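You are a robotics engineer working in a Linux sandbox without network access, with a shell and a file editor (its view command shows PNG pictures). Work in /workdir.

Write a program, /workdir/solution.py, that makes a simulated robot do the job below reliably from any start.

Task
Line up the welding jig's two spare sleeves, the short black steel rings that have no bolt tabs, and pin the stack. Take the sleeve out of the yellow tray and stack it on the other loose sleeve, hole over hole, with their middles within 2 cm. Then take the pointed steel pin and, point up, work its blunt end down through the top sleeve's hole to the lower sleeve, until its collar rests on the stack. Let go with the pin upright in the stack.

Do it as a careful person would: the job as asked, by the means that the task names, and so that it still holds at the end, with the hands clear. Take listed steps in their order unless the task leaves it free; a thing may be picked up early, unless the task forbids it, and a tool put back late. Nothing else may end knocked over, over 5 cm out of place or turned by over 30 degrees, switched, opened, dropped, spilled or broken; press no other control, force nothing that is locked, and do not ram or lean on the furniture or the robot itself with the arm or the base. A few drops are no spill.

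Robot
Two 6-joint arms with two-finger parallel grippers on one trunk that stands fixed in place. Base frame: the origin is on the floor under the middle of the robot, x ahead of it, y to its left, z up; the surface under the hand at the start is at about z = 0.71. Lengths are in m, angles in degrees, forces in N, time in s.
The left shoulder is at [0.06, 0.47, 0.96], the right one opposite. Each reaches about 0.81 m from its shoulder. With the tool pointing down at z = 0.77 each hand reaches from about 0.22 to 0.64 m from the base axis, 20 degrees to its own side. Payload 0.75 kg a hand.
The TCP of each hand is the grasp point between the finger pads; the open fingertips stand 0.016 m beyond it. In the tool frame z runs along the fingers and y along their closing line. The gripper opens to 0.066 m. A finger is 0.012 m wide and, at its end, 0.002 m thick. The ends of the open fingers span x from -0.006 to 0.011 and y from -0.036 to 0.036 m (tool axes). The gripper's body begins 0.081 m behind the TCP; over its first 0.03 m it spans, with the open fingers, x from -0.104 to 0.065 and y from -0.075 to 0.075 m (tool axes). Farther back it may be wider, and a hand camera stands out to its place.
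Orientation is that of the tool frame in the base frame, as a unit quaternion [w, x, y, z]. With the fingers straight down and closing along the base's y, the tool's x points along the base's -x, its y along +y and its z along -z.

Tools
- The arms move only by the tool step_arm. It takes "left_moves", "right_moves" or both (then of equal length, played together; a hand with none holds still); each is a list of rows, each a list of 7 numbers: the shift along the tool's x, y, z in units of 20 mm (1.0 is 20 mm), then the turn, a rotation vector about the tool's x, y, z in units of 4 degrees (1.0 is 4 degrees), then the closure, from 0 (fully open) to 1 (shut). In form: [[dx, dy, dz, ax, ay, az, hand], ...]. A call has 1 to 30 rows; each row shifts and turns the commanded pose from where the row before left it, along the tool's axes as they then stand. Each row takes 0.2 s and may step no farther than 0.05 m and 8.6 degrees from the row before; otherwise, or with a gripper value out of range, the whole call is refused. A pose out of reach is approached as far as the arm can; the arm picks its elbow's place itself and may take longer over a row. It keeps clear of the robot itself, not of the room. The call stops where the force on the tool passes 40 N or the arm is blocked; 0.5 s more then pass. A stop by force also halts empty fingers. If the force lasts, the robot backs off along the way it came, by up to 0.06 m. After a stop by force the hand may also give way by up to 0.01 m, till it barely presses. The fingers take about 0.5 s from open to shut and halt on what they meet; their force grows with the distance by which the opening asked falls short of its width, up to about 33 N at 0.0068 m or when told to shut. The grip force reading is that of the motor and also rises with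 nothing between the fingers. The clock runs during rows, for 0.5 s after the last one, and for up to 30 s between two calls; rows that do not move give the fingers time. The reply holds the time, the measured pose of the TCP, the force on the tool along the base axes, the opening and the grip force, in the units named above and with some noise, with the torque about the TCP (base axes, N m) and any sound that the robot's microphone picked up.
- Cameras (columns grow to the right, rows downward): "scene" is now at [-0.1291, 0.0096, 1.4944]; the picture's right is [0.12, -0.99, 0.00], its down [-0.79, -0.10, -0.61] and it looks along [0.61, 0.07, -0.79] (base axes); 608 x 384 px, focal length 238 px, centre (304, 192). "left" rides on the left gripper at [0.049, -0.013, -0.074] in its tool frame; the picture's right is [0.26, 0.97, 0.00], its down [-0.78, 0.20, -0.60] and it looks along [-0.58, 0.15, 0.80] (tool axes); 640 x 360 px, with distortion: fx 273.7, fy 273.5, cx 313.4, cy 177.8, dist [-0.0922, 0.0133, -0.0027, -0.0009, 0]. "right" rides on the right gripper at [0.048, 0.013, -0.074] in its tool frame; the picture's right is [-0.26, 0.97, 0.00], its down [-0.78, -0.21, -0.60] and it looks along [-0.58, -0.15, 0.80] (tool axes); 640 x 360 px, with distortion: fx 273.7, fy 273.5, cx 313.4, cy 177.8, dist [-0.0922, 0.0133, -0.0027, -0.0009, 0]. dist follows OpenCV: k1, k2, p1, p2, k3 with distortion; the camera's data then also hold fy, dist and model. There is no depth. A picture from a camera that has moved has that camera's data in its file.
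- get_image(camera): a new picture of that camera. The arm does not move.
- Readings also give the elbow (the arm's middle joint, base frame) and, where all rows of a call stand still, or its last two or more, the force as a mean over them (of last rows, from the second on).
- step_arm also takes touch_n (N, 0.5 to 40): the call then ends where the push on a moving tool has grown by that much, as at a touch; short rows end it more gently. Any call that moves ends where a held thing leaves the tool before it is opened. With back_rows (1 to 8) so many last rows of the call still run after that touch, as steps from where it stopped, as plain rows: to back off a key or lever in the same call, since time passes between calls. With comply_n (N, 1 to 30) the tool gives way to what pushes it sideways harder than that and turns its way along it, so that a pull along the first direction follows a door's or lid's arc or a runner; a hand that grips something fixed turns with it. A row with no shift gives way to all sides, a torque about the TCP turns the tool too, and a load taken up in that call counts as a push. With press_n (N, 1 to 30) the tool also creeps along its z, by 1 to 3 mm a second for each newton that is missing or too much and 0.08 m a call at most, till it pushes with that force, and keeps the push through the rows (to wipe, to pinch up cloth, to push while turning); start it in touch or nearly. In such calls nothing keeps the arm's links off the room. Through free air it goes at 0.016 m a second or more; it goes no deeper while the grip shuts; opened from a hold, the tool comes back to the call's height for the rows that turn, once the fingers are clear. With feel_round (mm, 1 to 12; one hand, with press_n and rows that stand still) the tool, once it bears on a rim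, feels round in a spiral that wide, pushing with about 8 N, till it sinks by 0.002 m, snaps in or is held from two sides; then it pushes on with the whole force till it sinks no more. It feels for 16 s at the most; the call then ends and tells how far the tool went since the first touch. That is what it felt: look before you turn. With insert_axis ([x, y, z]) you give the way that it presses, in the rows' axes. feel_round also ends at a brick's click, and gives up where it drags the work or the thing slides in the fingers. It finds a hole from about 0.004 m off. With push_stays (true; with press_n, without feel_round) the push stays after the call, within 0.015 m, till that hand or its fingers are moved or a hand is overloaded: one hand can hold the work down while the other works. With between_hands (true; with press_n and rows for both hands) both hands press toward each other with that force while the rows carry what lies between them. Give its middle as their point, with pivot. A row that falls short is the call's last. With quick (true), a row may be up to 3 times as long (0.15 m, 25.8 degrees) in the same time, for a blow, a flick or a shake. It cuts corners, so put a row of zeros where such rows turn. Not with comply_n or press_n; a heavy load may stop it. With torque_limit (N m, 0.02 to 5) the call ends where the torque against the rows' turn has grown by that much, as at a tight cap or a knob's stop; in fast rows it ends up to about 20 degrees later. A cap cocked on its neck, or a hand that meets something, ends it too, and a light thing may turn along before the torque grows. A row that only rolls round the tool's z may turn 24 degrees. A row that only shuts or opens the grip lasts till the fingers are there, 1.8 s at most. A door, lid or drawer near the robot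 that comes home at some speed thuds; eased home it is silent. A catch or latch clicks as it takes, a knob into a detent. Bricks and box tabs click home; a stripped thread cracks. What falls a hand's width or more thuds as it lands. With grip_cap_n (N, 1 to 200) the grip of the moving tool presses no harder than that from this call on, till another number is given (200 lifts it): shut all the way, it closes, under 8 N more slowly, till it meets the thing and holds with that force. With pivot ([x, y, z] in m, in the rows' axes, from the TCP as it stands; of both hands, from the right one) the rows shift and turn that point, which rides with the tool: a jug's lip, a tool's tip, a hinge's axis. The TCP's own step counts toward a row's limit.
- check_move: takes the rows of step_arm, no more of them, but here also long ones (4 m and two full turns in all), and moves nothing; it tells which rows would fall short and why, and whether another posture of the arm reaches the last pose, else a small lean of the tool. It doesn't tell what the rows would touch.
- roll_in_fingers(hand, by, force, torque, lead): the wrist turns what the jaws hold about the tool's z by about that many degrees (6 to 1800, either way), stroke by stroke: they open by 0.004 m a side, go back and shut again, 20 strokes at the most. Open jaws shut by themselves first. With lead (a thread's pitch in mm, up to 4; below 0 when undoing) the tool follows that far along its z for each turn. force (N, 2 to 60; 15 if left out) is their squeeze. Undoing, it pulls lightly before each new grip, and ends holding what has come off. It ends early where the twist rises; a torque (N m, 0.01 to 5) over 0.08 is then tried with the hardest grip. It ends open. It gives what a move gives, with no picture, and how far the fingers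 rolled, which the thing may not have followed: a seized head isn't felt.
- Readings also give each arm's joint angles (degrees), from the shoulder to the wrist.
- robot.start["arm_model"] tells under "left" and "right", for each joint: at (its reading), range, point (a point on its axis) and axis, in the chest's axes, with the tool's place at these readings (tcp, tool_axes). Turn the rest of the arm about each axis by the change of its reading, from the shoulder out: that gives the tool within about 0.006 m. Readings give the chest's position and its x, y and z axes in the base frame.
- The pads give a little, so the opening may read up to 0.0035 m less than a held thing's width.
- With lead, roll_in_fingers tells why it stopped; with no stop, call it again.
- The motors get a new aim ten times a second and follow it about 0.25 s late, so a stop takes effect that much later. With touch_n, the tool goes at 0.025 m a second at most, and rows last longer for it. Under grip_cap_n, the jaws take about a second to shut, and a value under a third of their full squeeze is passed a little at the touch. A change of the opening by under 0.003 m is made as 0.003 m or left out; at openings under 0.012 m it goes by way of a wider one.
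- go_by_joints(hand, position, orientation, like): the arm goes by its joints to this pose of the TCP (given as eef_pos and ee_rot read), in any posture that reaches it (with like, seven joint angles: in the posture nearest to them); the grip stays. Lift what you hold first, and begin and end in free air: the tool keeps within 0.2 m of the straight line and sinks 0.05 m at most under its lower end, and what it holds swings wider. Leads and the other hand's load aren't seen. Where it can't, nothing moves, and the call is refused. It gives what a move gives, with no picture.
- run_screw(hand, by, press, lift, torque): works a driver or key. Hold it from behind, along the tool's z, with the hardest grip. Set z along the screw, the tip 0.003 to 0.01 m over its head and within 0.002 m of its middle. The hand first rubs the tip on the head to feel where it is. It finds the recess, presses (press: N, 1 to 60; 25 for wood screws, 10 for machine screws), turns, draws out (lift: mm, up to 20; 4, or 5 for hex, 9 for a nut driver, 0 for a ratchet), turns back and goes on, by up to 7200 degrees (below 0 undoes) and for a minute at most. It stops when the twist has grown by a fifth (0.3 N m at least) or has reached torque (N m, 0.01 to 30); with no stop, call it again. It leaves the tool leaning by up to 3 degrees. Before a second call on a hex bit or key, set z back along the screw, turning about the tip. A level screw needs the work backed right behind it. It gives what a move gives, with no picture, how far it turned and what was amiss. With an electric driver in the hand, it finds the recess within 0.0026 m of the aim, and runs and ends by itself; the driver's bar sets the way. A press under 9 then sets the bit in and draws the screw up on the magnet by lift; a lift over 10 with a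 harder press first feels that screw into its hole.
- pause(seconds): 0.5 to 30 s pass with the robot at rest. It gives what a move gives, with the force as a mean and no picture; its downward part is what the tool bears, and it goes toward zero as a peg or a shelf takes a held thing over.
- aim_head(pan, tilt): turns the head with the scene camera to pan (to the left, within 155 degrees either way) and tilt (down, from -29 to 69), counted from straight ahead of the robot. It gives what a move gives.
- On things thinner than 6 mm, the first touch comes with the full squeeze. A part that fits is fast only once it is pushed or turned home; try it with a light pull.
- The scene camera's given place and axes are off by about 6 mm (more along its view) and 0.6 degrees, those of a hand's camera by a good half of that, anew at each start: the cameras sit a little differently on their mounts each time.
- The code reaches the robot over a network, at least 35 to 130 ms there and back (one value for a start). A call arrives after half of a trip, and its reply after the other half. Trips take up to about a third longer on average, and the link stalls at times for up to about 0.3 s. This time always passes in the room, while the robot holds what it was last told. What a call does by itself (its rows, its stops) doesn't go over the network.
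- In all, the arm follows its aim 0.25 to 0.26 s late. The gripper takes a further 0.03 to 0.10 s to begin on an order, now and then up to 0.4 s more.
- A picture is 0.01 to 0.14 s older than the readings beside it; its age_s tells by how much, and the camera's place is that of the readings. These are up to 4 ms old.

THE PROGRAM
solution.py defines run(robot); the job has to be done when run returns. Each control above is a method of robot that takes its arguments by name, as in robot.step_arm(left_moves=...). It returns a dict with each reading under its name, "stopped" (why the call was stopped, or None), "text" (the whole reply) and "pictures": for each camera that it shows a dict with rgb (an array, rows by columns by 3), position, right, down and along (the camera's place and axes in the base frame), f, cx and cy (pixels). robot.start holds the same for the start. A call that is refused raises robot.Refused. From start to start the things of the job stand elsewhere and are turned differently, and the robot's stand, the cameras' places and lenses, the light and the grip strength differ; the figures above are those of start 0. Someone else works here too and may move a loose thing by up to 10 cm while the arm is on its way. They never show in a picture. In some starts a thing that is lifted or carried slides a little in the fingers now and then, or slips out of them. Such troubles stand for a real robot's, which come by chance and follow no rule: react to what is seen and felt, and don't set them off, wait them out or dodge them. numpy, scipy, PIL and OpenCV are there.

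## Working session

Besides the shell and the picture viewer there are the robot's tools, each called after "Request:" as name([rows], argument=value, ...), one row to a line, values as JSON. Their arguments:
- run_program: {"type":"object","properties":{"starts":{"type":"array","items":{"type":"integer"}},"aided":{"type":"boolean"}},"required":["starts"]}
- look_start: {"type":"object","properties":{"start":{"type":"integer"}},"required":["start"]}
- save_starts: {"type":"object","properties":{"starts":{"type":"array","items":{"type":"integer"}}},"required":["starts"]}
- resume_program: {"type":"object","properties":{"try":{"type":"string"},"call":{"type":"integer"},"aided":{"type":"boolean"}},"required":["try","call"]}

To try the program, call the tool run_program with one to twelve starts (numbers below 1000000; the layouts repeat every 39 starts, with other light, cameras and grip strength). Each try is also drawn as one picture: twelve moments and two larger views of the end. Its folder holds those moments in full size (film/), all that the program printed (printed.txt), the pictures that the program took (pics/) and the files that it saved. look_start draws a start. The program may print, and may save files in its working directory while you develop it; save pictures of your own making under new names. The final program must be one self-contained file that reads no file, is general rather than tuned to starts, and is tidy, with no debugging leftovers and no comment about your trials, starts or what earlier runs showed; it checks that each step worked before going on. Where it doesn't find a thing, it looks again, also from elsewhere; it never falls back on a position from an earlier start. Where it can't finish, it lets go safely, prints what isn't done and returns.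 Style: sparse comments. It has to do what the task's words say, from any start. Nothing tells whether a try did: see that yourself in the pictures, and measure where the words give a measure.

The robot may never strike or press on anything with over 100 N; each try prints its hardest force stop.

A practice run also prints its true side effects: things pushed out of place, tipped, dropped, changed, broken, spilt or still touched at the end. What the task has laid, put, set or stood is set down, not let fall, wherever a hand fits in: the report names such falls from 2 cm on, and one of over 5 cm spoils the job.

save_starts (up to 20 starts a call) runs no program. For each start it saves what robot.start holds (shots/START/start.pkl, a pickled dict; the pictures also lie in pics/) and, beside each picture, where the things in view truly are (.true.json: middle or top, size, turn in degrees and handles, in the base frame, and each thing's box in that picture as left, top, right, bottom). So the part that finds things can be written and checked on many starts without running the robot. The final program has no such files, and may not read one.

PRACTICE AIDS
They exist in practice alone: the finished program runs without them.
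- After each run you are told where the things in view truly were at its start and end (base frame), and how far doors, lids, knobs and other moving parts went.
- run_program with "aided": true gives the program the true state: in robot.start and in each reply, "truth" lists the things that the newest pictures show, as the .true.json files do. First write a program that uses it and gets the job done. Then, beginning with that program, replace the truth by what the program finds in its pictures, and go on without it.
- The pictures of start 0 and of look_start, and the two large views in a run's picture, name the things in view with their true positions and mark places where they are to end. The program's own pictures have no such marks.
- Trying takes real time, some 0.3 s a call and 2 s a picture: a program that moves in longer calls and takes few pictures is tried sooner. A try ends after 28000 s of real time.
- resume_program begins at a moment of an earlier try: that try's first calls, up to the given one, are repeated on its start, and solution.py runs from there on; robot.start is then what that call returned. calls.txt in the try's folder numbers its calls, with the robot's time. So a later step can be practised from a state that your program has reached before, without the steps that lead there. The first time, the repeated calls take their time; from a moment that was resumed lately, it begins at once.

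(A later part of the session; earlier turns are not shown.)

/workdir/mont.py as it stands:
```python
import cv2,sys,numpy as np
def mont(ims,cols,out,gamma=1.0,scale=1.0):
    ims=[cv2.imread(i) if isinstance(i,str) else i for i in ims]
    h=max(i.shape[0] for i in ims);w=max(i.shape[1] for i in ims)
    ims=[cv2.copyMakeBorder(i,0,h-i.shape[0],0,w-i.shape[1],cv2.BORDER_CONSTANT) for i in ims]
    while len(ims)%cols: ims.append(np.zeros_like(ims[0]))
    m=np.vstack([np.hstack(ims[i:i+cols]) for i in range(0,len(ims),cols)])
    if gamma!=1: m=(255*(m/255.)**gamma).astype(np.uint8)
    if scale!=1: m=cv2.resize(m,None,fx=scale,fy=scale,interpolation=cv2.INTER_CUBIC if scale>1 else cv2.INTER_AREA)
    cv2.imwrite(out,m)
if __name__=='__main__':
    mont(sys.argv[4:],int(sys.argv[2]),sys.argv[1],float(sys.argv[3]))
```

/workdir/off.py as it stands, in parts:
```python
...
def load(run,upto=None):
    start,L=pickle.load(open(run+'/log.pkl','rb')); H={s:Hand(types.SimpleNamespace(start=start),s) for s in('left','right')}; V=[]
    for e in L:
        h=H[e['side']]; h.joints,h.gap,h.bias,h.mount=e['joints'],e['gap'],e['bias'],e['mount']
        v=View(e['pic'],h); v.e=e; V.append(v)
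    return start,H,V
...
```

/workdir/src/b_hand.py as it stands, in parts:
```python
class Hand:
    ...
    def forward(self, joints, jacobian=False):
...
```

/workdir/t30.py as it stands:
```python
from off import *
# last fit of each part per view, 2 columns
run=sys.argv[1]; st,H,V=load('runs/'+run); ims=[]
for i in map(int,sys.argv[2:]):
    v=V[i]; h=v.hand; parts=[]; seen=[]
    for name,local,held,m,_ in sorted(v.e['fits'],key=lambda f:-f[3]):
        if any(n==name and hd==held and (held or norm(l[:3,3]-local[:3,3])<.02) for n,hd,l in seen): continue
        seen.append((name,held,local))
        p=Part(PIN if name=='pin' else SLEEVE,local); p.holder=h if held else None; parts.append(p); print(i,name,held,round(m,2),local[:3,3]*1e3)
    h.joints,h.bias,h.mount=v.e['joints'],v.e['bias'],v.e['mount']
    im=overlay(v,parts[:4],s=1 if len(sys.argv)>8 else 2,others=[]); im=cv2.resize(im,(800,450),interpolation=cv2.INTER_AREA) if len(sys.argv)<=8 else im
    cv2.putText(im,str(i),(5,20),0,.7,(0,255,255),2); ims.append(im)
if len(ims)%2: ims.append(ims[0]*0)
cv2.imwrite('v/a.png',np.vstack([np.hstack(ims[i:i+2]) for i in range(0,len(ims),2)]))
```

```bash
cd /workdir && cat > res.py <<'P'
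import sys,glob,re
# condensed log
for d in sorted(glob.glob(f'/workdir/runs/{sys.argv[1]}')):
    L=open(d+'/dev.txt').read().splitlines()
    if len(sys.argv)>2: L=L[int(sys.argv[2]):int(sys.argv[3])]
    print('#####',d.split('/')[-1]); last=[]
    for l in L:
        if re.match(r'\s+(lift|move) |  ! (advance|recover|search|travel) |== recover|    grip 0\.0',l) and not (l.startswith('  ! advance') and not last[-1].startswith('  !')): continue
        l=re.sub(r'the left arm did not get there: |; the commanded pose is now the measured one|\(the readings are from after the stop\)','',l)
        l=re.sub(r'm \[([^\]]*)\]',lambda m:'m %.2f'%max(map(float,m.group(1).split(','))) if m.group(1) else '',l); l=re.sub(r'\s+',' ',l).replace('.0,',',').replace('.0]',']')
        k=re.sub(r'(call|view) \d+','',l)
        if last[-6:].count(k)<1: print(l[:200])
        last.append(k)
P
python3 res.py 027_start20
```

```text
##### 027_start20
{'upper': 'tilt', 'pin': 'drop'}
== advance, call 0
cal True [ 0. -0.18 0. 1.35 0.77 1.18]
survey [('pin', [526, 126, 710]), ('upper', [326, 177, 713]), ('lower', [405, 64, 710]), ('?', [524, 47, 711]), ('?', [526, 126, 710]), ('?', [519, -324, 712])]
plan left (14, -47.7)
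 v12 upper [325.8 178.2 714.5] m 0.99 
 v13 upper [325.9 178.6 713.9] m 0.98 
 v14 upper [326. 178.7 713.7] m 0.87 
 grip 0 0.0398
 v15 held [ 9. 0.2 22.2] ax [14. -0.3] m 0.94 gap 0.0398 z 726.5
plan left (14, -47.9)
 grip 0 0.0
dropped upper [('spare bush', [0.313, 0.23, 0.734], 90), ('spare bush', [0.41, 0.067, 0.725], 0), ('locating pin', [0.53, 0.13, 0.75], 0)]
 ! advance pretended slip view 15 call 58
== advance, call 60
 sightings 7 [(0.92, [309, 227, 733], [1, -0.1, -0]), (0.91, [309, 227, 733], [1, -0.1, -0]), (0.88, [309, 227, 733], [1, -0.1, -0])]
 sightings 7 [(0.84, [309, 227, 733], [1, -0.1, -0]), (0.84, [309, 227, 733], [1, -0.1, -0]), (0.75, [309, 227, 733], [1, -0.1, -0])]
search upper [309. 227. 733.] [ 1. -0.1 -0.01] 0.0 view 29
righting upper z [-0.5 0.05 -0.87] x [-0.86 0.08 0.5 ] hold lean 61
 v30 upper [295.3 228.5 744.4] m 0.71 
 v31 upper [294.9 228.7 741.8] m 0.68 
 ! move stopped in row 3 (left hand): the force on the tool passed its limit at 51 N view 31 call 135
 ! advance stopped in row 3 (left hand): the force on the tool passed its limit at 51 N view 31 call 135
righting upper z [-0.74 0.07 -0.67] x [ 0.67 -0.06 -0.74] hold lean -45
 v32 upper [293.1 228.2 734.1] m 0.76 
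 v33 upper [293.8 228. 733.4] m 0.73 
 ! move stopped in row 3 (left hand): the force on the tool passed its limit at 52 N view 33 call 147
 ! advance stopped in row 3 (left hand): the force on the tool passed its limit at 52 N view 33 call 147
righting upper z [-0.59 0.06 -0.81] x [ 0.81 -0.08 -0.59] hold lean -54
 v34 upper [294. 227.9 734. ] m 0.89 
 v35 upper [294.5 227.7 733.9] m 0.77 
 ! move stopped in row 4 (left hand): the force on the tool passed its limit at 48 N view 35 call 159
 ! advance stopped in row 4 (left hand): the force on the tool passed its limit at 48 N view 35 call 159
righting upper z [-0.5 0.05 -0.87] x [ 0.86 -0.08 -0.5 ] hold lean -60
 v36 upper [294.2 228. 734.6] m 0.88 
 v37 upper [294.2 227.9 733.9] m 0.82 
 ! move stopped in row 4 (left hand): the force on the tool passed its limit at 49 N view 37 call 170
 ! advance stopped in row 4 (left hand): the force on the tool passed its limit at 49 N view 37 call 170
righting upper z [-0.59 0.05 -0.81] x [ 0.81 -0.07 -0.59] hold lean -54
 v38 upper [293.9 227.5 734.4] m 0.89 
 v39 upper [293.6 227.6 733.7] m 0.82 
 ! move stopped in row 4 (left hand): the force on the tool passed its limit at 46 N view 39 call 181
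 ! advance stopped in row 4 (left hand): the force on the tool passed its limit at 46 N view 39 call 181
 v40 upper [293.4 227.6 734.2] m 0.87 
 v41 upper [293.3 227.6 733.7] m 0.73 
 ! move stopped in row 3 (left hand): the force on the tool passed its limit at 45 N view 41 call 193
 ! advance stopped in row 3 (left hand): the force on the tool passed its limit at 45 N view 41 call 193
 v42 upper [293.7 227.8 734.4] m 0.88 
 v43 upper [293.3 227.3 733.8] m 0.78 
 ! move stopped in row 4 (left hand): the force on the tool passed its limit at 47 N view 43 call 203
 ! advance stopped in row 4 (left hand): the force on the tool passed its limit at 47 N view 43 call 203
righting upper z [ 0.02 0.26 -0.97] x [0.09 0.96 0.26] hold lean 165
 v44 upper [291.9 229. 737.8] m 0.58 
 v45 upper [293. 228.3 733.3] m 0.86 
 v46 upper [292.8 228.4 733.2] m 0.90 
 grip 0 0.03
 v47 held [ 2.4 -14.5 5.5] ax [-63.4 57.3] m 1.00 gap 0.0300 z 745.8
put_aside upper
 spot [0.32 0.02 0.71]
plan left (10, 10.0)
 sink 20 [-0.91 0.74 -0.44 0.11 0.3 0.19] lag 0.79 0.16
 let go at [323.54 4.54 730.16] [-0.18 0.98 0. ]
== advance, call 256
 sightings 7 [(0.94, [314, 18, 729], [-0.2, 1, 0]), (0.94, [314, 18, 729], [-0.2, 1, 0]), (0.94, [314, 18, 729], [-0.2, 1, 0])]
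search upper [314. 18. 729.] [-0.17 0.99 0. ] 0.0 view 54
righting upper z [ 0.1 -0.58 -0.81] x [-0.14 0.8 -0.59] hold lean -54
 v55 upper [316.6 4.1 729.6] m 0.89 
 v56 upper [316.7 4.3 729. ] m 0.86 
 v57 upper [316.7 3.7 728.5] m 0.76 
 grip 0 0.0395
 v58 held [-9.8 0.3 14.2] ax [-54.1 0.2] m 0.73 gap 0.0395 z 745.8
put_aside upper
 spot [0.32 0.02 0.71]
plan left (-40, 80.0)
 sink 20 [-1.05 1.63 0.4 -0.04 0.04 1.11] lag 0.62 0.33
 let go at [321.81 21.95 714.22] [-0.05 -0.24 0.97]
== advance, call 347
 sightings 7 [(0.89, [321, 19, 725], [-0, -0, 1])]
 sightings 7 [(0.93, [321, 19, 726], [0, -0, 1]), (0.89, [321, 19, 725], [-0, -0, 1])]
search upper [321. 19. 726.] [ 0. -0. 1.] 0.002 view 65
plan left (22, -36.5)
 v66 pin [527.9 125.1 708.2] m 0.99 
 v67 pin [527.3 125.5 708.8] m 0.99 
 v68 pin [527.1 125.9 709.4] m 0.98 
 grip 0 0.0171
 v69 held [22.8 0.5 54.8] ax [21.7 0.2] m 0.96 gap 0.0171 z 752.3
plan left (21.7, -49.8)
 grip 0 0.0
dropped pin [('spare bush', [0.326, 0.021, 0.725], 0), ('spare bush', [0.406, 0.071, 0.725], 0), ('locating pin', [0.405, 0.072, 0.75], 0)]
 ! advance pretended slip view 69 call 420
== advance, call 422
 sightings 7 [(0.69, [401, 68, 749], [0, 0, 1])]
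 sightings 7 [(0.64, [401, 68, 749], [-0, -0, 1])]
 sightings 19 [(0.52, [651, -162, 729], [-0.3, 0.9, 0.2])]
 sightings 1 []
 ! advance a part was not found again view 96 call 514
 sightings 7 [(0.71, [401, 68, 749], [0, -0, 1])]
 sightings 7 [(0.65, [401, 68, 749], [-0, -0, 1])]
 sightings 19 [(0.59, [653, -165, 727], [-0.3, 0.9, 0.2])]
 sightings 7 [(0.69, [401, 68, 749], [-0, -0, 1])]
 sightings 7 [(0.65, [401, 68, 748], [-0, -0, 1])]
search pin [401. 68. 748.] [-0. -0. 1.] 0.0 view 137
plan left (22, -49.7)
 v138 pin [402.3 67.5 708. ] m 0.79 
 v139 pin [402. 68. 708.4] m 0.76 
 v140 pin [402.1 68.7 709. ] m 0.62 
 grip 0 0.0171
 v141 held [24.4 0.8 54.3] ax [21.7 -0.2] m 0.71 gap 0.0171 z 723.7
plan left (21.7, -60.0)
 v142 held [24.9 0.7 54.3] ax [22.4 -0.1] m 0.90 gap 0.0171 z 779.3
 v142 upper [320.2 18.6 710.4] m 0.99 rel [-38.07 -2.06 38.92]
 v142 lower [321. 18.9 680.6] m 0.99 rel [-38.88 -2.4 68.69]
 v143 held [24.8 0.7 54.2] ax [22.3 -0.1] m 0.91 gap 0.0171 z 752.8
 v143 upper [320.9 19. 710. ] m 1.00 rel [-3.97 3.18 12.74]
 v143 lower [321. 18.9 680.6] m 1.00 rel [-4.12 3.3 42.12]
 v144 held [24.8 0.7 54.3] ax [22.2 -0.1] m 0.90 gap 0.0171 z 745.9
 v144 upper [321.1 19.3 709.5] m 1.00 rel [ 0.23 -0.47 6.34]
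 v144 lower [321. 18.9 680.6] m 1.00 rel [ 0.29 -0.07 35.24]
 sink 17 [-0.83 0.25 8.08 -0.04 0.1 0.22] lag 0.31 0.31
 sink 16 [-0.7 1.48 1.28 -0.04 0.1 0.02] lag 0.48 0.21
 v145 held [24.7 0.8 54.4] ax [22.2 -0.1] m 0.80 gap 0.0171 z 708.2
 let go at [321.27 18.58 708.21] [-0. -0. 1.]
 v146 pin [321.4 17.8 707.4] m 0.91 
 v146 upper [320.5 18.8 709.6] m 1.00 
 v146 lower [324.5 15.3 680.6] m 0.56 
== advance, call 741
```

```bash
cd /workdir && python3 res.py 027_start13; python3 res.py 027_start3; python3 res.py 027_start33
```

```text
##### 027_start13
{'upper': 'tilt', 'pin': 'tilt'}
== advance, call 0
cal True [-0. 0. 0.12 2.12 0.35 -3.34]
survey [('pin', [424, 74, 707]), ('upper', [224, 127, 710]), ('lower', [220, -85, 705]), ('?', [423, -5, 707]), ('?', [424, 74, 708])]
plan left (18, -154.4)
 v12 upper [225.6 128. 712.3] m 0.92 
 v13 upper [225.4 127.5 711.7] m 0.81 
 v14 upper [225.6 127.6 711.4] m 0.66 
 grip 0 0.0425
 v15 held [ 8.5 0.2 22.1] ax [17. -0.1] m 0.73 gap 0.0425 z 723.7
plan left (17, -144.6)
 grip 0 0.0
dropped upper [('spare bush', [0.317, 0.19, 0.734], 90), ('spare bush', [0.228, -0.082, 0.725], 0), ('locating pin', [0.43, 0.08, 0.75], 0)]
 ! advance pretended slip view 15 call 220
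== advance, call 222
 sightings 7 [(0.7, [313, 186, 729], [-0.4, 0.9, 0]), (0.69, [313, 186, 729], [-0.4, 0.9, 0])]
 sightings 7 [(0.88, [312, 185, 731], [-0.3, 0.9, -0]), (0.88, [312, 185, 731], [-0.3, 0.9, -0]), (0.88, [312, 185, 731], [-0.3, 0.9, -0])]
search upper [312. 185. 731.] [-0.35 0.94 -0.01] 0.0 view 29
righting none
 ! advance neither hand can grip the part view 29 call 292
##### 027_start3
{'upper': 'tilt', 'pin': 'drop'}
== advance, call 0
cal True [ 0. -0.18 -0.21 1.34 -1.07 -5.28]
survey [('pin', [483, 126, 711]), ('upper', [284, 177, 713]), ('lower', [382, 33, 709]), ('?', [483, 46, 710]), ('?', [484, 126, 710]), ('?', [478, -325, 711])]
plan left (14, -82.6)
 v12 upper [284.2 178.6 715. ] m 1.00 
 v13 upper [283.9 178.5 714. ] m 1.00 
 v14 upper [284. 178.8 713.5] m 0.96 
 grip 0 0.0401
 v15 held [10.3 0.7 23. ] ax [14.1 -0.3] m 0.83 gap 0.0401 z 726.5
plan left (14.1, -53.0)
 grip 0 0.0
dropped upper [('spare bush', [0.259, 0.203, 0.734], 90), ('spare bush', [0.379, 0.036, 0.725], 0), ('locating pin', [0.48, 0.13, 0.75], 0)]
 ! advance pretended slip view 15 call 60
== advance, call 62
 sightings 7 [(0.92, [263, 200, 734], [-0.9, -0.4, -0]), (0.87, [264, 200, 732], [-0.9, -0.4, -0]), (0.59, [261, 201, 727], [-0.4, 0.9, 0.1])]
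 sightings 7 [(0.94, [264, 200, 733], [0.9, 0.4, 0]), (0.93, [264, 200, 733], [0.9, 0.4, 0]), (0.93, [264, 200, 733], [0.9, 0.4, 0])]
search upper [264. 200. 733.] [0.91 0.41 0.01] 0.0 view 29
righting upper z [-0.2 0.46 -0.87] x [-0.35 0.79 0.5 ] hold lean -30
 v30 upper [250.2 195.6 732.6] m 1.00 
 v31 upper [250.5 195.7 732.5] m 0.94 
 v32 upper [250.9 196.1 731.7] m 0.93 
 grip 0 0.0299
 v33 held [ 3.1 -13.3 4.4] ax [-172.1 57.3] m 0.85 gap 0.0299 z 747.4
put_aside upper
 spot [0.29 0.02 0.71]
plan left (10, 7.1)
 sink 22 [-1.2 0.65 1.16 0.19 0.1 0.27] lag 1.02 0.21
 let go at [292.94 4.52 729.05] [-0.12 0.99 -0.02]
== advance, call 179
 sightings 7 [(0.92, [291, 18, 727], [0.1, -1, 0]), (0.92, [291, 18, 727], [0.1, -1, 0]), (0.92, [291, 18, 727], [0.1, -1, 0])]
search upper [291. 18. 727.] [ 0.1 -1. 0.02] 0.0 view 40
righting upper z [ 0. 0. -1.] x [-0.1 1. 0. ] hold lean 89
 v41 upper [289.5 33.1 729.3] m 1.00 
 v42 upper [289.4 33.6 729.4] m 0.96 
 v43 upper [289.4 34.1 729. ] m 1.00 
 grip 0 0.0394
 v44 held [17. 0.5 6.4] ax [88. -0.4] m 1.00 gap 0.0394 z 742.9
put_aside upper
 spot [0.29 0.02 0.71]
plan left (-2, 77.1)
 sink 22 [-1.52 1.89 0.51 0.54 0.41 0. ] lag 0.86 0.35
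 let go at [287.92 3.7 729.31] [ 0.23 0.97 -0.01]
== advance, call 264
 sightings 7 [(0.94, [292, 19, 727], [0.2, 1, -0]), (0.93, [292, 19, 727], [0.2, 1, -0])]
search upper [292. 19. 727.] [ 0.23 0.97 -0.01] 0.0 view 51
righting upper z [-0.14 -0.57 -0.81] x [-0.19 -0.79 0.59] hold lean 55
 v52 upper [288. 4.9 729.1] m 0.99 
 v53 upper [287.8 4.5 729.8] m 0.91 
 v54 upper [287.6 4.1 729.4] m 1.00 
 grip 0 0.0394
 v55 held [15.8 0.5 14.6] ax [54.5 0. ] m 1.00 gap 0.0394 z 741.8
put_aside upper
 spot [0.29 0.02 0.71]
plan left (44, -92.9)
 sink 22 [-1.63 2.19 2.62 -0.03 0.12 2.32] lag 0.63 0.28
 let go at [291.87 20.52 710.82] [-0.02 -0.18 0.98]
== advance, call 350
 sightings 7 [(0.98, [292, 16, 722], [-0, 0, 1])]
 sightings 7 [(0.96, [292, 16, 722], [0, 0, 1])]
search upper [292. 16. 722.] [0. 0. 1.] 0.0 view 62
plan left (18, -63.0)
 v63 upper [290.9 17.2 709.9] m 1.00 
 v64 upper [291. 17.6 709.2] m 1.00 
 v65 upper [291.2 17.7 708.9] m 0.96 
 grip 0 0.0418
 v66 held [10.8 0.6 23.1] ax [18. -0.5] m 1.00 gap 0.0418 z 725.8
plan left (18, -53.6)
 v67 held [10.8 0.6 23.1] ax [18. -0.5] m 1.00 gap 0.0418 z 771.1
 v67 lower [380.6 32.7 710.4] m 0.94 rel [-51.77 -32.89 30.67]
 v68 held [10.8 0.6 23.1] ax [18. -0.5] m 0.99 gap 0.0418 z 757.8
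 v68 lower [381.8 33.2 709.1] m 0.80 rel [-0.81 -1.4 18.66]
 v69 held [10.8 0.6 23.1] ax [18. -0.5] m 1.00 gap 0.0418 z 745.0
 v69 lower [381.7 33.1 709.1] m 0.89 rel [ 0.93 -0.78 5.88]
 sink 10 [-1.22 1.51 -0.78 0.39 0.08 -0.07] lag 0.88 0.26
 v70 held [10.4 0.6 23.5] ax [17.8 -0.6] m 0.99 gap 0.0418 z 739.4
 let go at [381.98 32.15 739.44] [-0. 0. 1.]
 v71 upper [381.6 32.1 739.9] m 1.00 
 v71 lower [381.4 32.8 709.1] m 0.90 
== advance, call 434
plan left (22, -39.1)
 v72 pin [485.2 125. 708.7] m 0.99 
 v73 pin [484.5 125.3 709.2] m 0.99 
 v74 pin [484.4 125.5 709.7] m 0.99 
 grip 0 0.0168
 v75 held [26.4 0.7 54.4] ax [23.8 0.2] m 0.99 gap 0.0168 z 754.2
plan left (23.8, -44.1)
 grip 0 0.0
dropped pin [('spare bush', [0.38, 0.035, 0.755], 0), ('spare bush', [0.379, 0.036, 0.725], 0), ('locating pin', [0.509, 0.079, 0.722], 98)]
 ! advance pretended slip view 75 call 472
== advance, call 474
 sightings 7 [(0.81, [513, 75, 721], [1, -0.3, -0.1]), (0.51, [625, -88, 728], [0.7, 0.8, -0.1])]
 sightings 5 [(0.85, [513, 75, 721], [1, -0.3, -0.1]), (0.59, [485, 46, 748], [-0, 0, 1])]
search pin [513. 75. 721.] [ 0.95 -0.28 -0.12] 0.0 view 87
righting none
 ! advance neither hand can grip the part view 87 call 538
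##### 027_start33
{'upper': 'tilt', 'pin': 'tilt'}
== advance, call 0
cal True [-0. 0.09 0.33 -0.8 -1.83 0.02]
survey [('pin', [585, 231, 707]), ('upper', [385, 280, 711]), ('lower', [357, -8, 708]), ('?', [585, 151, 707]), ('?', [584, 231, 707]), ('?', [583, -225, 712])]
plan left (14, -0.3)
 v12 upper [383.5 280.1 712.8] m 0.92 
 v13 upper [383.4 280.3 711.9] m 0.90 
 v14 upper [383.5 280.5 711.4] m 0.89 
 grip 0 0.0396
 v15 held [ 7.5 -0. 22.5] ax [14. 0.5] m 0.91 gap 0.0396 z 723.6
plan left (14, -48.0)
 grip 0 0.0
dropped upper [('spare bush', [0.317, 0.169, 0.73], 90), ('spare bush', [0.352, -0.008, 0.725], 0), ('locating pin', [0.58, 0.23, 0.75], 0)]
 ! advance pretended slip view 15 call 66
== advance, call 68
 sightings 7 [(0.96, [321, 169, 728], [-0.4, 0.9, 0]), (0.96, [321, 169, 728], [-0.4, 0.9, 0]), (0.95, [321, 169, 728], [-0.4, 0.9, 0])]
 sightings 7 [(0.97, [322, 168, 728], [-0.4, 0.9, -0]), (0.96, [322, 168, 728], [-0.4, 0.9, -0]), (0.96, [322, 168, 728], [-0.4, 0.9, -0])]
search upper [322. 168. 728.] [-0.42 0.91 -0.02] 0.0 view 29
righting upper z [-0.21 0.45 -0.87] x [-0.36 0.79 0.5 ] hold lean -121
 v30 upper [327.6 155.9 727.3] m 0.99 
 v31 upper [327.1 155.7 727.5] m 1.00 
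 v32 upper [327.2 155.4 729.1] m 1.00 
 grip 0 0.0396
 v33 held [-10.5 0. -3.3] ax [-121.8 0.4] m 0.99 gap 0.0396 z 741.3
put_aside upper
 spot [0.36 0.1 0.71]
plan left (-31.8, -111.0)
 sink 21 [-0.15 0.06 0.55 0. 0.17 0.23] lag 0.91 -0.07
 let go at [354.55 86. 729.13] [0.37 0.93 0. ]
== advance, call 184
 sightings 7 [(0.99, [360, 100, 728], [0.4, 0.9, -0]), (0.98, [360, 100, 728], [0.4, 0.9, -0]), (0.98, [360, 100, 728], [0.4, 0.9, -0])]
 sightings 7 [(0.98, [360, 100, 728], [0.4, 0.9, -0]), (0.98, [360, 100, 728], [0.4, 0.9, -0]), (0.98, [360, 100, 728], [0.4, 0.9, -0])]
search upper [360. 100. 728.] [ 0.36 0.93 -0.01] 0.0 view 40
righting upper z [-0.21 -0.55 -0.81] x [ 0.29 0.75 -0.59] hold lean -54
 v41 upper [355.5 87.2 729.1] m 0.87 
 v42 upper [355.2 86.5 728.8] m 0.81 
 v43 upper [355. 86.1 728.4] m 0.80 
 grip 0 0.0396
 v44 held [-9. 0.1 15. ] ax [-53.3 0.3] m 0.79 gap 0.0396 z 740.3
put_aside upper
 spot [0.36 0.1 0.71]
plan left (-40, -131.0)
 sink 19 [-1.16 1.54 0.36 0.3 0.21 0.37] lag 0.72 0.47
 let go at [358.81 95.94 713.99] [0.15 0.17 0.97]
== advance, call 269
 sightings 7 [(0.98, [363, 100, 723], [0, 0, 1])]
search upper [363. 100. 723.] [0. 0. 1.] 0.0 view 51
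plan left (14, -50.7)
 v52 upper [361.8 100.2 709.6] m 0.98 
 v53 upper [361.6 100.4 708.9] m 0.96 
 v54 upper [361.5 100.4 708.6] m 0.90 
 grip 0 0.0396
 v55 held [ 9.6 0.1 22.9] ax [13.9 -0.4] m 0.96 gap 0.0396 z 725.9
plan left (13.9, -58.2)
 v56 held [ 9.6 0.1 22.9] ax [13.9 -0.4] m 0.99 gap 0.0396 z 765.3
 v56 lower [355.3 -8. 710.3] m 0.93 rel [-51.11 -25.81 24.99]
 v57 held [ 9.6 0.1 22.9] ax [13.9 -0.4] m 0.98 gap 0.0396 z 757.1
 v57 lower [356.3 -7.5 710.3] m 0.88 rel [-1.22 -2.83 16.83]
 v58 held [ 9.6 0.1 22.9] ax [13.9 -0.4] m 0.98 gap 0.0396 z 746.2
 v58 lower [356.4 -7.6 710.3] m 0.94 rel [-0.33 1.01 5.9 ]
 sink 8 [-1.63 2.01 0.69 0.35 0.34 0.11] lag 0.61 0.45
 v59 held [ 9.4 0.2 23.2] ax [13.8 -0.2] m 0.96 gap 0.0396 z 739.0
 let go at [357.05 -9.26 739.04] [-0. 0. 1.]
 v60 upper [356.8 -8.8 739.4] m 0.97 
 v60 lower [356.4 -7.3 710.2] m 1.00 
== advance, call 351
plan left (22, -24.5)
 v61 pin [586.6 231.2 705.4] m 0.99 
 v62 pin [586.1 231.6 705.5] m 0.99 
 v63 pin [585.6 231.6 706. ] m 0.98 
 grip 0 0.0168
 v64 held [22.2 0.4 53.9] ax [21.9 0. ] m 1.00 gap 0.0168 z 750.6
plan left (21.9, -48.8)
 grip 0 0.0
dropped pin [('spare bush', [0.352, -0.01, 0.755], 0), ('spare bush', [0.352, -0.008, 0.725], 0), ('locating pin', [0.461, 0.025, 0.722], 98)]
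 ! advance pretended slip view 64 call 397
== advance, call 399
 sightings 7 [(0.84, [466, 25, 719], [0.8, -0.6, -0.1]), (0.53, [455, 33, 717], [-0.8, 0.6, 0])]
 sightings 5 [(0.65, [469, 28, 720], [0.8, -0.5, -0.1]), (0.56, [457, 35, 721], [-0.8, 0.6, 0])]
 sightings 7 [(0.65, [469, 28, 722], [0.8, -0.5, -0.1]), (0.51, [456, 32, 717], [-0.9, 0.5, -0.1])]
search pin [469. 28. 722.] [ 0.83 -0.54 -0.12] 0.0 view 83
righting pin z [ 0.22 -0.14 -0.97] x [-0.81 0.53 -0.26] hold lean 112
 v84 pin [434.5 47.3 724. ] m 0.68 
 v85 pin [434.2 47.7 724.8] m 0.71 
 v86 pin [433.9 48. 725.2] m 0.89 
 grip 0 0.0168
 v87 held [56.5 1.1 -7. ] ax [112.1 -0.6] m 0.92 gap 0.0168 z 742.4
put_aside pin
 spot [0.36 0.1 0.71]
plan left (22.1, 99.0)
 sink 24 [-0.58 0.7 3.82 0.08 0.35 0.05] lag 0.90 0.34
 let go at [365.53 64.95 719.27] [-0.14 0.99 -0. ]
== advance, call 541
 sightings 7 [(0.87, [361, 105, 720], [-0.2, 1, -0.2]), (0.55, [364, 92, 721], [0.2, -1, 0])]
 sightings 7 [(0.88, [361, 105, 720], [-0.2, 1, -0.2]), (0.55, [364, 92, 721], [0.2, -1, 0])]
search pin [361. 105. 720.] [-0.17 0.97 -0.15] 0.0 view 94
righting pin z [ 0.11 -0.66 -0.74] x [-0.13 0.73 -0.67] hold lean -57
 v95 pin [369.1 64.2 725.4] m 0.86 
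 v96 pin [369.1 64.6 725.6] m 0.93 
 v97 pin [368.8 64.9 725.8] m 0.95 
 grip 0 0.0168
 v98 held [-37.4 0.3 38.2] ax [-56.4 0.3] m 0.92 gap 0.0168 z 740.3
put_aside pin
 spot [0.36 0.1 0.71]
plan left None
 ! put_aside no posture of the arm reaches the place view 98 call 601
 ! advance no posture of the arm reaches the place view 98 call 601
 sink 33 [-0.04 0.86 -0.46 -0.11 -0.67 4.55] lag 1.52 0.94
 let go at [372.27 62.63 731.84] [-0.14 0.97 -0.19]
```

```bash
cd /workdir && python3 res.py 027_start25; python3 res.py 027_start16 | head -60
```

```text
##### 027_start25
{'upper': 'tilt', 'pin': 'tilt'}
== advance, call 0
cal True [-0. -0.07 0.03 2.75 -0.56 -2.63]
survey [('pin', [528, 121, 707]), ('upper', [328, 174, 712]), ('lower', [416, -15, 708]), ('?', [525, 42, 708]), ('?', [528, 121, 708]), ('?', [515, -327, 711])]
plan left (14, -47.8)
 v12 upper [327.1 175.4 712.9] m 0.91 
 v13 upper [326.8 175.4 712.4] m 0.93 
 v14 upper [326.9 175.5 711.8] m 0.89 
 grip 0 0.0396
 v15 held [ 6.8 0.2 22.8] ax [14. -0.1] m 0.89 gap 0.0396 z 726.7
plan left (14, -51.2)
 ! move stopped in row 4 (left hand): the held thing left the tool view 15 call 56
 ! advance stopped in row 4 (left hand): the held thing left the tool view 15 call 56
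== advance, call 58
 sightings 7 [(0.92, [333, 180, 726], [-0, 0, 1])]
 sightings 7 [(0.92, [334, 180, 726], [0, -0, 1]), (0.51, [334, 179, 728], [-0.9, 0.4, -0.2])]
search upper [334. 180. 726.] [ 0. -0. 1.] 0.0 view 29
plan left (14, -66.6)
 v30 upper [332.8 181.3 712.8] m 0.96 
 v31 upper [333. 181.8 712.3] m 0.96 
 v32 upper [333.1 181.8 711.8] m 0.90 
 grip 0 0.0416
 v33 held [ 8.1 0.2 23.3] ax [14.2 -0.3] m 0.95 gap 0.0416 z 726.7
plan left (14.2, -53.7)
 ! move stopped in row 4 (left hand): the held thing left the tool view 33 call 150
 ! advance stopped in row 4 (left hand): the held thing left the tool view 33 call 150
== advance, call 152
 sightings 7 [(0.93, [315, 172, 726], [0, 0, 1])]
 sightings 7 [(0.96, [315, 172, 726], [0, -0, 1])]
search upper [315. 172. 726.] [ 0. -0. 1.] 0.0 view 47
plan left (14, -9.5)
 v48 upper [313.2 172.3 712.8] m 0.93 
 v49 upper [313.2 172.5 712.2] m 0.91 
 v50 upper [313.4 172.6 711.8] m 0.83 
 grip 0 0.0418
 v51 held [ 7.1 0.2 22.7] ax [13.6 -0.3] m 0.95 gap 0.0418 z 728.7
plan left (13.6, -53.7)
 v52 held [ 7.1 0.2 22.7] ax [13.6 -0.3] m 0.97 gap 0.0418 z 763.9
 v52 lower [414.7 -15.9 707.9] m 0.90 rel [-49.57 -29.14 26.06]
 v53 held [ 7.1 0.2 22.7] ax [13.6 -0.3] m 0.95 gap 0.0418 z 756.9
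 v53 lower [415.8 -15.5 707.3] m 0.78 rel [-0.15 -4.59 19.51]
 v54 held [ 7.1 0.2 22.7] ax [13.6 -0.3] m 0.94 gap 0.0418 z 742.0
 v54 lower [415.7 -15.2 707.3] m 0.82 rel [ 0.21 -0.11 4.72]
 sink 9 [-1.79 1.61 0.08 0.37 0.32 -0.13] lag 0.01 -0.12
 v55 held [ 6.9 0.3 23.1] ax [13.6 -0.4] m 0.94 gap 0.0418 z 737.1
 let go at [416.41 -15.57 737.08] [ 0. -0. 1.]
 v56 upper [416. -15.3 737.5] m 1.00 
 v56 lower [415.7 -15.6 707.3] m 0.85 
== advance, call 277
plan left (22, -36.7)
 v57 pin [528.7 120.3 706. ] m 1.00 
 v58 pin [528. 121.1 706.7] m 0.99 
 v59 pin [528.1 120.9 707. ] m 0.99 
 grip 0 0.0168
 v60 held [25.7 0.4 57.5] ax [21.4 0.2] m 0.99 gap 0.0166 z 748.3
plan left (21.4, -39.6)
 grip 0 0.0
dropped pin [('spare bush', [0.421, -0.009, 0.755], 0), ('spare bush', [0.421, -0.009, 0.725], 0), ('locating pin', [0.589, 0.105, 0.722], 98)]
 ! advance pretended slip view 60 call 318
== advance, call 320
 ! advance stopped in row 3 (left hand): the force on the tool passed its limit at 40 N view 61 call 327
 ! advance stopped in row 4 (left hand): the force on the tool passed its limit at 40 N view 63 call 337
 sightings 7 [(0.92, [587, 96, 720], [0.4, -0.9, -0.1])]
 sightings 3 [(0.89, [587, 96, 719], [0.4, -0.9, -0.1]), (0.57, [582, 108, 721], [-0.4, 0.9, 0])]
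search pin [587. 96. 719.] [ 0.39 -0.91 -0.14] 0.0 view 74
righting pin z [ 0.23 -0.54 -0.81] x [ 0.32 -0.74 0.59] hold lean -134
 v75 pin [570.9 130.4 724.9] m 0.75 
 v76 pin [571.3 130.7 727.5] m 0.78 
 ! move a pose is out of the left arm's reach view 76 call 392
 ! advance a pose is out of the left arm's reach view 76 call 392
righting pin z [ 0.23 -0.54 -0.81] x [ 0.32 -0.74 0.59] hold lean -136
 v77 pin [571. 130.2 724.4] m 0.72 
 v78 pin [571.2 130.8 727. ] m 0.81 
 ! move stopped in row 2 (left hand): the force on the tool passed its limit at 51 N view 78 call 409
 ! advance stopped in row 2 (left hand): the force on the tool passed its limit at 51 N view 78 call 409
 v79 pin [571. 130.6 725.6] m 0.75 
 v80 pin [571.3 130.6 727.5] m 0.80 
 v81 pin [571.2 131.6 725.8] m 0.74 
 ! move stopped in row 3 (left hand): the force on the tool passed its limit at 44 N view 81 call 434
 ! advance stopped in row 3 (left hand): the force on the tool passed its limit at 44 N view 81 call 434
== advance, call 434
righting pin z [ 0.23 -0.54 -0.81] x [ 0.32 -0.74 0.59] hold lean -134
 v82 pin [571. 130.4 725.1] m 0.78 
 v83 pin [570.6 130.2 727. ] m 0.82 
 v84 pin [569.8 131.1 725.6] m 0.76 
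 ! move stopped in row 2 (left hand): the force on the tool passed its limit at 40 N view 84 call 458
 ! advance stopped in row 2 (left hand): the force on the tool passed its limit at 40 N view 84 call 458
== advance, call 458
righting pin z [ 0.24 -0.54 -0.81] x [-0.33 0.74 -0.59] hold lean 134
 v85 pin [570.5 131.7 724.3] m 0.90 
 v86 pin [570.5 131.7 724.2] m 0.92 
 v87 pin [570.5 131.7 724.5] m 0.83 
 grip 0 0.017
 v88 held [ 44.9 0.3 -26.5] ax [131.8 0.3] m 0.87 gap 0.0170 z 736.3
put_aside pin
 spot [0.32 0.01 0.71]
plan left (41.8, 29.5)
 ! move stopped in row 7 (left hand): the held thing left the tool view 88 call 491
 ! put_aside stopped in row 7 (left hand): the held thing left the tool view 88 call 491
 ! advance stopped in row 7 (left hand): the held thing left the tool view 88 call 491
== advance, call 493
 sightings 3 [(0.55, [744, -101, 721], [-0.8, -0.6, -0.3]), (0.51, [659, -98, 728], [1, 0.2, -0.2])]
 sightings 1 []
 sightings 2 [(0.54, [724, -65, 729], [0.5, 0.9, -0.1]), (0.51, [713, -93, 732], [0, 1, 0.2]), (0.51, [661, -138, 721], [0.2, -1, -0.1])]
 sightings 15 [(0.93, [578, 14, 719], [0.7, -0.7, -0.1]), (0.72, [568, 24, 721], [-0.7, 0.7, 0.1]), (0.53, [525, 42, 742], [-0, 0, 1])]
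 sightings 3 [(0.96, [578, 13, 719], [0.7, -0.7, -0.1]), (0.65, [568, 23, 722], [-0.7, 0.7, 0.1])]
search pin [578. 13. 719.] [ 0.69 -0.71 -0.14] 0.0 view 109
== advance, call 550
righting none
 ! advance neither hand can grip the part view 109 call 555
##### 027_start16
{'upper': 'tilt', 'pin': 'drop'}
== advance, call 0
cal True [ 0. -0.02 0.04 -3.08 0.32 3.46]
survey [('pin', [534, 190, 709]), ('upper', [333, 236, 712]), ('lower', [442, -67, 709]), ('?', [535, 109, 709]), ('?', [533, 189, 710])]
plan left (26, -90.6)
 v12 upper [332.8 237.8 713. ] m 0.99 
 v13 upper [332.3 237.9 712.3] m 0.98 
 v14 upper [332.5 237.8 712.1] m 0.99 
 grip 0 0.0395
 v15 held [12. -0.1 21.8] ax [26. 0.2] m 0.97 gap 0.0395 z 727.4
plan left (26, -52.7)
 ! advance stopped in row 13 (left hand): the held thing left the tool view 15 call 51
== advance, call 53
 sightings 7 [(0.92, [367, 114, 722], [-0, 0, 1]), (0.58, [367, 114, 721], [-0.6, 0.7, -0.3]), (0.53, [366, 115, 720], [-0, 0.9, -0.3])]
 sightings 7 [(0.97, [368, 115, 724], [-0, -0, 1]), (0.87, [368, 114, 723], [-0, 0, 1])]
search upper [368. 115. 724.] [-0. -0. 1.] 0.002 view 29
plan left (18, -30.6)
 v30 pin [535.6 188.5 707. ] m 0.99 
 v31 pin [534.7 188.8 707.2] m 1.00 
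 v32 pin [534.7 188.9 707.9] m 0.99 
 grip 0 0.017
 v33 held [21.7 -0.3 72.2] ax [14.4 0.6] m 0.89 gap 0.0170 z 737.7
 v34 held [21.8 -0.3 72.3] ax [14.6 0.6] m 0.99 gap 0.0170 z 751.8
plan left (14.6, -38.8)
 grip 0 0.0
dropped pin [('spare bush', [0.363, 0.108, 0.725], 0), ('spare bush', [0.434, -0.074, 0.725], 0), ('locating pin', [0.401, 0.09, 0.722], 98)]
 ! advance pretended slip view 34 call 166
== advance, call 168
 sightings 7 [(0.89, [406, 97, 719], [0.4, -0.9, -0.1]), (0.63, [400, 109, 719], [-0.4, 0.9, 0])]
 sightings 7 [(0.86, [406, 97, 719], [0.4, -0.9, -0.1]), (0.61, [400, 110, 721], [-0.4, 0.9, 0.1])]
search pin [406. 97. 719.] [ 0.37 -0.92 -0.13] 0.0 view 48
righting pin z [ 0. 0. -1.] x [-0.37 0.93 0. ] hold lean 98
 v49 pin [391.7 133.9 722.8] m 0.82 
 v50 pin [391.6 134.5 725.5] m 0.71 
 v51 pin [390.9 134.7 725.1] m 0.75 
 grip 0 0.0168
 v52 held [54.7 -0.1 3.5] ax [96.5 0.6] m 0.86 gap 0.0168 z 742.1
put_aside pin
 spot [0.45 0.05 0.71]
plan left (6.5, 82.9)
 sink 27 [ 0.07 0.12 4.46 0.11 -0.05 0.01] lag 1.02 0.48
 let go at [445.97 15.4 718.61] [ 0.11 0.99 -0. ]
== advance, call 289
 sightings 7 [(0.86, [444, 57, 720], [0.2, 1, -0.2]), (0.54, [441, 44, 721], [-0.2, -1, 0])]
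search pin [444. 57. 720.] [ 0.2 0.96 -0.17] 0.0 view 59
righting pin z [ 0. 0. -1.] x [0.2 0.98 0. ] hold lean -100
 v60 pin [436.4 17. 722. ] m 0.91 
 v61 pin [436.2 18.2 724. ] m 0.81 
 v62 pin [436.2 18.9 725.5] m 0.87 
 grip 0 0.0168
 v63 held [-49. 0.4 -0.4] ax [-100.6 -0.1] m 0.93 gap 0.0168 z 744.5
put_aside pin
 spot [0.45 0.05 0.71]
plan left (-10.6, -137.1)
 sink 27 [-1.04 0.25 4.57 0.19 0.24 0.11] lag 1.67 0.43
 let go at [425.51 26.18 718.4 ] [0.73 0.68 0. ]
== advance, call 382
 sightings 7 [(0.87, [448, 59, 719], [0.8, 0.6, -0.1]), (0.51, [438, 50, 718], [-0.8, -0.6, -0])]
 sightings 7 [(0.9, [448, 59, 718], [0.8, 0.6, -0.1]), (0.51, [438, 50, 718], [-0.8, -0.6, -0])]
```

```bash
cd /workdir && ls runs/027_start25/film; python3 - <<'P'
import cv2,glob,numpy as np
fs=sorted(glob.glob('/workdir/runs/027_start25/film/*'))
print(fs)
P
grep -n "stop" runs/027_start25/calls.txt | head
```

```text
00_0s.png
01_22s.png
02_47s.png
03_82s.png
04_110s.png
05_142s.png
06_178s.png
07_228s.png
08_287s.png
09_392s.png
10_483s.png
11_589s.png
['/workdir/runs/027_start25/film/00_0s.png', '/workdir/runs/027_start25/film/01_22s.png', '/workdir/runs/027_start25/film/02_47s.png', '/workdir/runs/027_start25/film/03_82s.png', '/workdir/runs/027_start25/film/04_110s.png', '/workdir/runs/027_start25/film/05_142s.png', '/workdir/runs/027_start25/film/06_178s.png', '/workdir/runs/027_start25/film/07_228s.png', '/workdir/runs/027_start25/film/08_287s.png', '/workdir/runs/027_start25/film/09_392s.png', '/workdir/runs/027_start25/film/10_483s.png', '/workdir/runs/027_start25/film/11_589s.png']
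```

View /workdir/runs/027_start25/film.png

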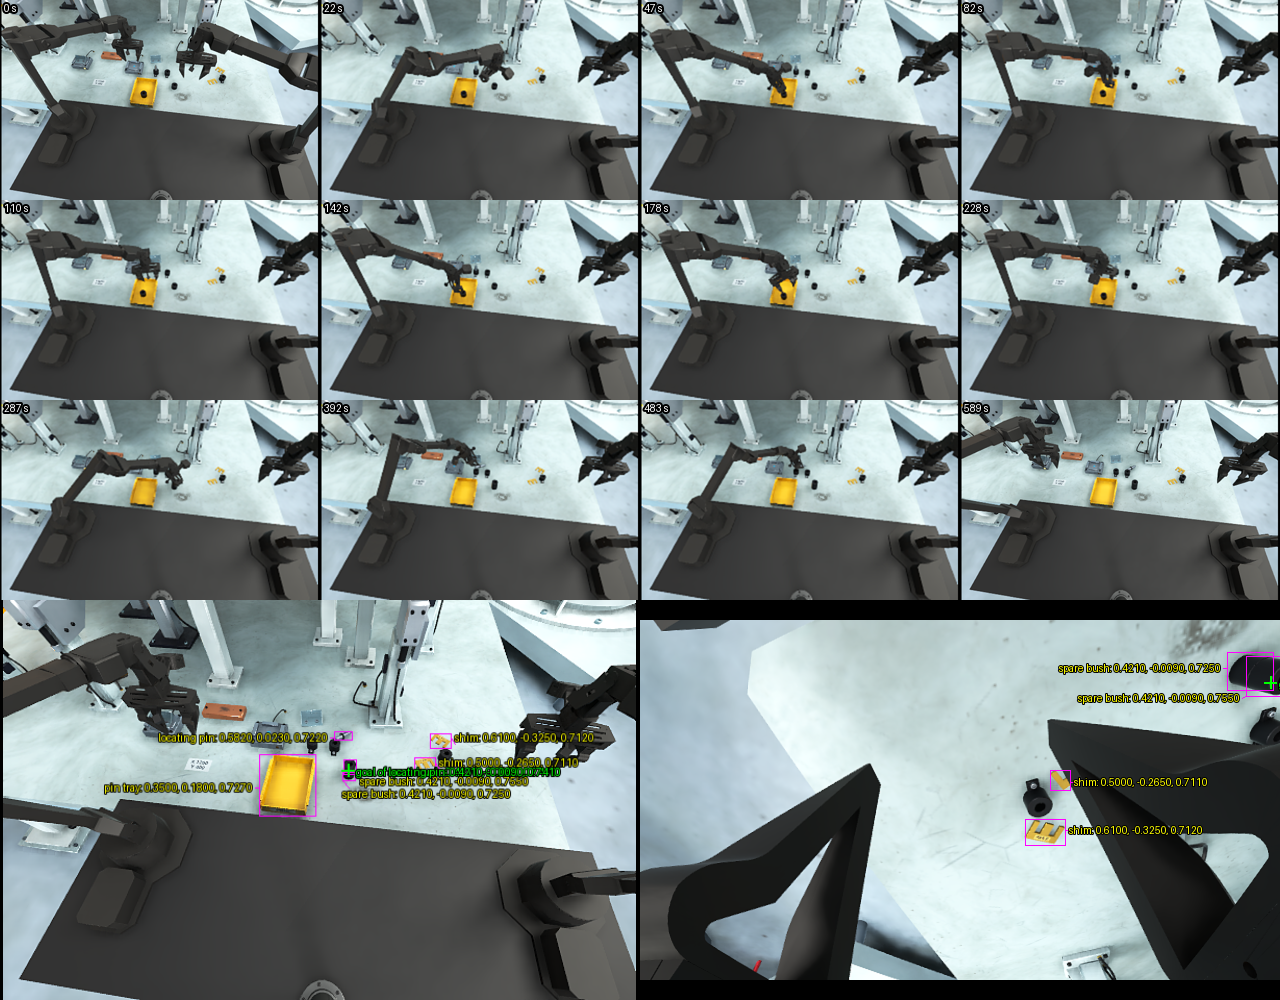

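```bash
cd /workdir && cat > t31.py <<'P'
from off import *
run=sys.argv[1]; st,H,V=load('runs/'+run); M=pickle.load(open('runs/'+run+'/mov.pkl','rb'))
a,b=map(int,sys.argv[2:4])
for side,c,j,n,_,gap,nv in M:
    if a<=nv<=b:
        h=H[side]; p=h.forward(j+h.bias); print(nv,side,n,np.degrees(j).round(1),np.degrees(c-j).round(1),(p[:3,3]*1e3).round(),p[:3,2],'STOP' if np.all(c==j) else '')
P
python3 t31.py 027_start25 61 66; python3 t31.py 027_start25 76 80;  python3 t30.py 027_start25 61 62 63 64 76 78
```

```text
61 left 2 [36.7 41.  76.5 -2.9 40.3  2. ] [ 0.1 -2.7 -0.1  0.  -0.1  0. ] [529. 121. 825.] [ 0.31 -0.23 -0.92] 
61 left 5 [39.8 41.9 74.7 -3.4 42.9  3.4] [ 0.   0.3 -0.4  0.2  0.1 -0.4] [510.  96. 823.] [ 0.28 -0.23 -0.93] 
61 left 7 [ 48.8  62.4  36.8 -30.3  85.8  14.5] [ 0.2 -0.1  0.2 -0.4 -0.1  0.3] [510.  96. 822.] [ 0.31  0.35 -0.89] 
61 left 1 [ 48.8  62.5  36.3 -30.5  86.2  14.6] [ 0.1 -0.6  0.7 -0.2 -0.5  0.2] [510.  96. 824.] [ 0.31  0.35 -0.88] 
61 left 5 [ 48.8  62.5  36.3 -30.5  86.2  14.6] [ 0.1 -0.6  0.7 -0.2 -0.5  0.2] [510.  96. 824.] [ 0.31  0.35 -0.88] 
61 left 3 [ 48.9  62.1  35.7 -30.6  87.6  13.9] [ 0.1 -2.9  0.1 -0.1  0.  -0. ] [510.  97. 832.] [ 0.31  0.36 -0.88] 
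61 left 1 [ 48.9  61.9  35.7 -30.6  87.5  13.9] [ 0.1 -2.8  0.1 -0.1  0.  -0.1] [509.  96. 833.] [ 0.31  0.35 -0.88] 
61 left 5 [ 48.9  61.7  35.5 -30.7  87.7  13.9] [ 0.  -2.6  0.3  0.  -0.1 -0.1] [510.  96. 836.] [ 0.31  0.35 -0.88] 
61 left 1 [ 48.9  61.7  35.6 -30.7  87.6  13.9] [ 0.  -2.5  0.3 -0.  -0.  -0.1] [510.  96. 836.] [ 0.31  0.35 -0.88] 
61 left 5 [ 48.9  61.6  35.5 -30.7  87.6  13.9] [ 0.  -2.5  0.3  0.  -0.  -0.1] [510.  95. 837.] [ 0.32  0.35 -0.88] 
62 left 2 [ 48.9  61.5  34.4 -30.7  89.3  13. ] [ 0.  -3.   0.2  0.  -0.1 -0.1] [509.  97. 844.] [ 0.31  0.36 -0.88] 
62 left 2 [ 48.9  60.9  34.  -30.7  89.6  12.9] [ 0.1 -2.9  0.4 -0.  -0.2 -0.1] [510.  95. 852.] [ 0.32  0.35 -0.88] 
62 left 26 [ 48.4  59.5  35.4 -29.2  88.6  18.6] [0. 0. 0. 0. 0. 0.] [511.  96. 857.] [ 0.31  0.33 -0.89] STOP
63 left 26 [ 48.5  58.2  37.2 -29.   87.8  20.1] [0. 0. 0. 0. 0. 0.] [509.  96. 861.] [ 0.31  0.32 -0.9 ] STOP
64 left 26 [ 47.8  57.4  37.6 -27.6  87.1  27.1] [0. 0. 0. 0. 0. 0.] [511.  96. 864.] [ 0.3   0.29 -0.91] STOP
65 left 25 [ 47.8  56.8  38.3 -27.1  86.3  30.1] [0. 0. 0. 0. 0. 0.] [511.  95. 866.] [ 0.3   0.28 -0.91] STOP
66 left 24 [ 37.   45.1  59.4   2.9  67.1 148.1] [-0.1 -1.9  0.6  0.1 -0.6  0.7] [509. 109. 858.] [ 0.07 -0.17 -0.98] 
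76 left 5 [ 28.5  58.3  63.5  35.5  36.3 117.4] [ 0.   0.4  0.2 -0.2 -1.   0.3] [580. 106. 746.] [ 0.22 -0.53 -0.82] 
77 left 5 [ 28.5  54.3  63.8  33.   38.3 120.3] [-0.  -2.1  0.8 -0.2 -0.5  0.4] [584. 104. 784.] [ 0.24 -0.53 -0.81] 
77 left 3 [ 26.9  50.5  71.8  37.3  36.3 114.2] [-0.1 -1.9  0.7  0.3 -0.6 -0.2] [572. 127. 782.] [ 0.23 -0.54 -0.81] 
77 left 1 [ 26.8  50.5  71.8  37.3  36.3 114.2] [-0.1 -1.9  0.7  0.3 -0.6 -0.2] [572. 127. 783.] [ 0.23 -0.54 -0.81] 
77 left 5 [ 26.7  50.4  72.   37.8  36.3 113.5] [ 0.  -1.8  0.5 -0.2 -0.6  0.4] [572. 127. 783.] [ 0.23 -0.54 -0.81] 
78 left 5 [ 28.1  57.6  65.2  38.8  35.  113.9] [ 0.1  0.5  0.2  0.5 -1.2 -0. ] [580. 107. 748.] [ 0.23 -0.55 -0.8 ] 
79 left 4 [ 29.6  63.   56.8  36.   35.1 118.3] [-0.   1.5 -0.  -0.  -0.3  0.1] [593.  85. 736.] [ 0.25 -0.55 -0.79] 
79 left 3 [ 29.7  63.3  56.4  36.2  35.  118.2] [-0.2  2.   0.5 -0.2 -0.4  0.1] [593.  83. 735.] [ 0.26 -0.56 -0.79] 
79 left 3 [ 29.8  63.3  56.3  36.   35.1 118.2] [-0.4  2.6  0.9 -0.1 -0.5 -0. ] [593.  83. 735.] [ 0.26 -0.55 -0.79] 
79 left 3 [ 29.8  63.4  56.4  36.1  35.  118. ] [-0.6  3.3  1.2 -0.2 -0.4  0.1] [593.  83. 735.] [ 0.26 -0.55 -0.79] 
79 left 3 [ 29.9  63.3  56.5  35.6  34.8 118.1] [-0.8  3.9  1.5  0.2 -0.2 -0.1] [593.  83. 734.] [ 0.26 -0.55 -0.79] 
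79 left 2 [ 29.9  63.3  56.6  35.6  34.7 118. ] [-1.1  4.6  1.8  0.3 -0.1  0. ] [592.  83. 734.] [ 0.26 -0.55 -0.79] 
79 left 2 [ 29.9  63.3  56.5  35.7  34.8 117.8] [-1.3  5.1  2.1  0.3 -0.2  0.3] [592.  83. 734.] [ 0.26 -0.55 -0.79] 
79 left 2 [ 30.   63.3  56.6  35.8  34.7 117.8] [0. 0. 0. 0. 0. 0.] [592.  83. 734.] [ 0.26 -0.55 -0.79] STOP
79 left 6 [ 30.   58.8  58.2  32.3  37.5 121.8] [-0.  -1.6  0.2  0.2  0.2 -0. ] [591.  84. 769.] [ 0.25 -0.54 -0.8 ] 
79 left 3 [ 30.   57.5  58.8  32.5  37.6 121.9] [-0.1 -1.4 -0.3  0.1  0.7 -0. ] [591.  83. 780.] [ 0.26 -0.55 -0.79] 
79 left 4 [ 26.9  51.1  70.8  37.5  37.  113.9] [-0.2 -1.8  0.7  0.3 -0.2 -0.4] [573. 124. 783.] [ 0.22 -0.54 -0.81] 
79 left 1 [ 26.9  51.1  70.8  37.5  37.  113.9] [-0.2 -1.8  0.7  0.3 -0.2 -0.3] [573. 124. 783.] [ 0.22 -0.54 -0.81] 
79 left 5 [ 26.8  51.   70.8  37.7  36.9 113.8] [-0.2 -1.8  0.6  0.2 -0.2 -0.2] [573. 124. 783.] [ 0.22 -0.54 -0.81] 
80 left 5 [ 28.   58.9  64.4  37.5  35.4 115.2] [ 0.2  0.5  0.6  0.4 -0.5 -0.2] [580. 110. 737.] [ 0.22 -0.54 -0.81] 
80 left 4 [ 28.   57.6  64.4  38.   35.5 114.8] [ 0.4 -1.8  0.5 -0.1 -0.3  0.2] [584. 107. 751.] [ 0.24 -0.55 -0.8 ] 
76 pin False 0.78 [571.26 130.66 727.51]
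78 pin False 0.81 [571.2  130.82 727.  ]
```

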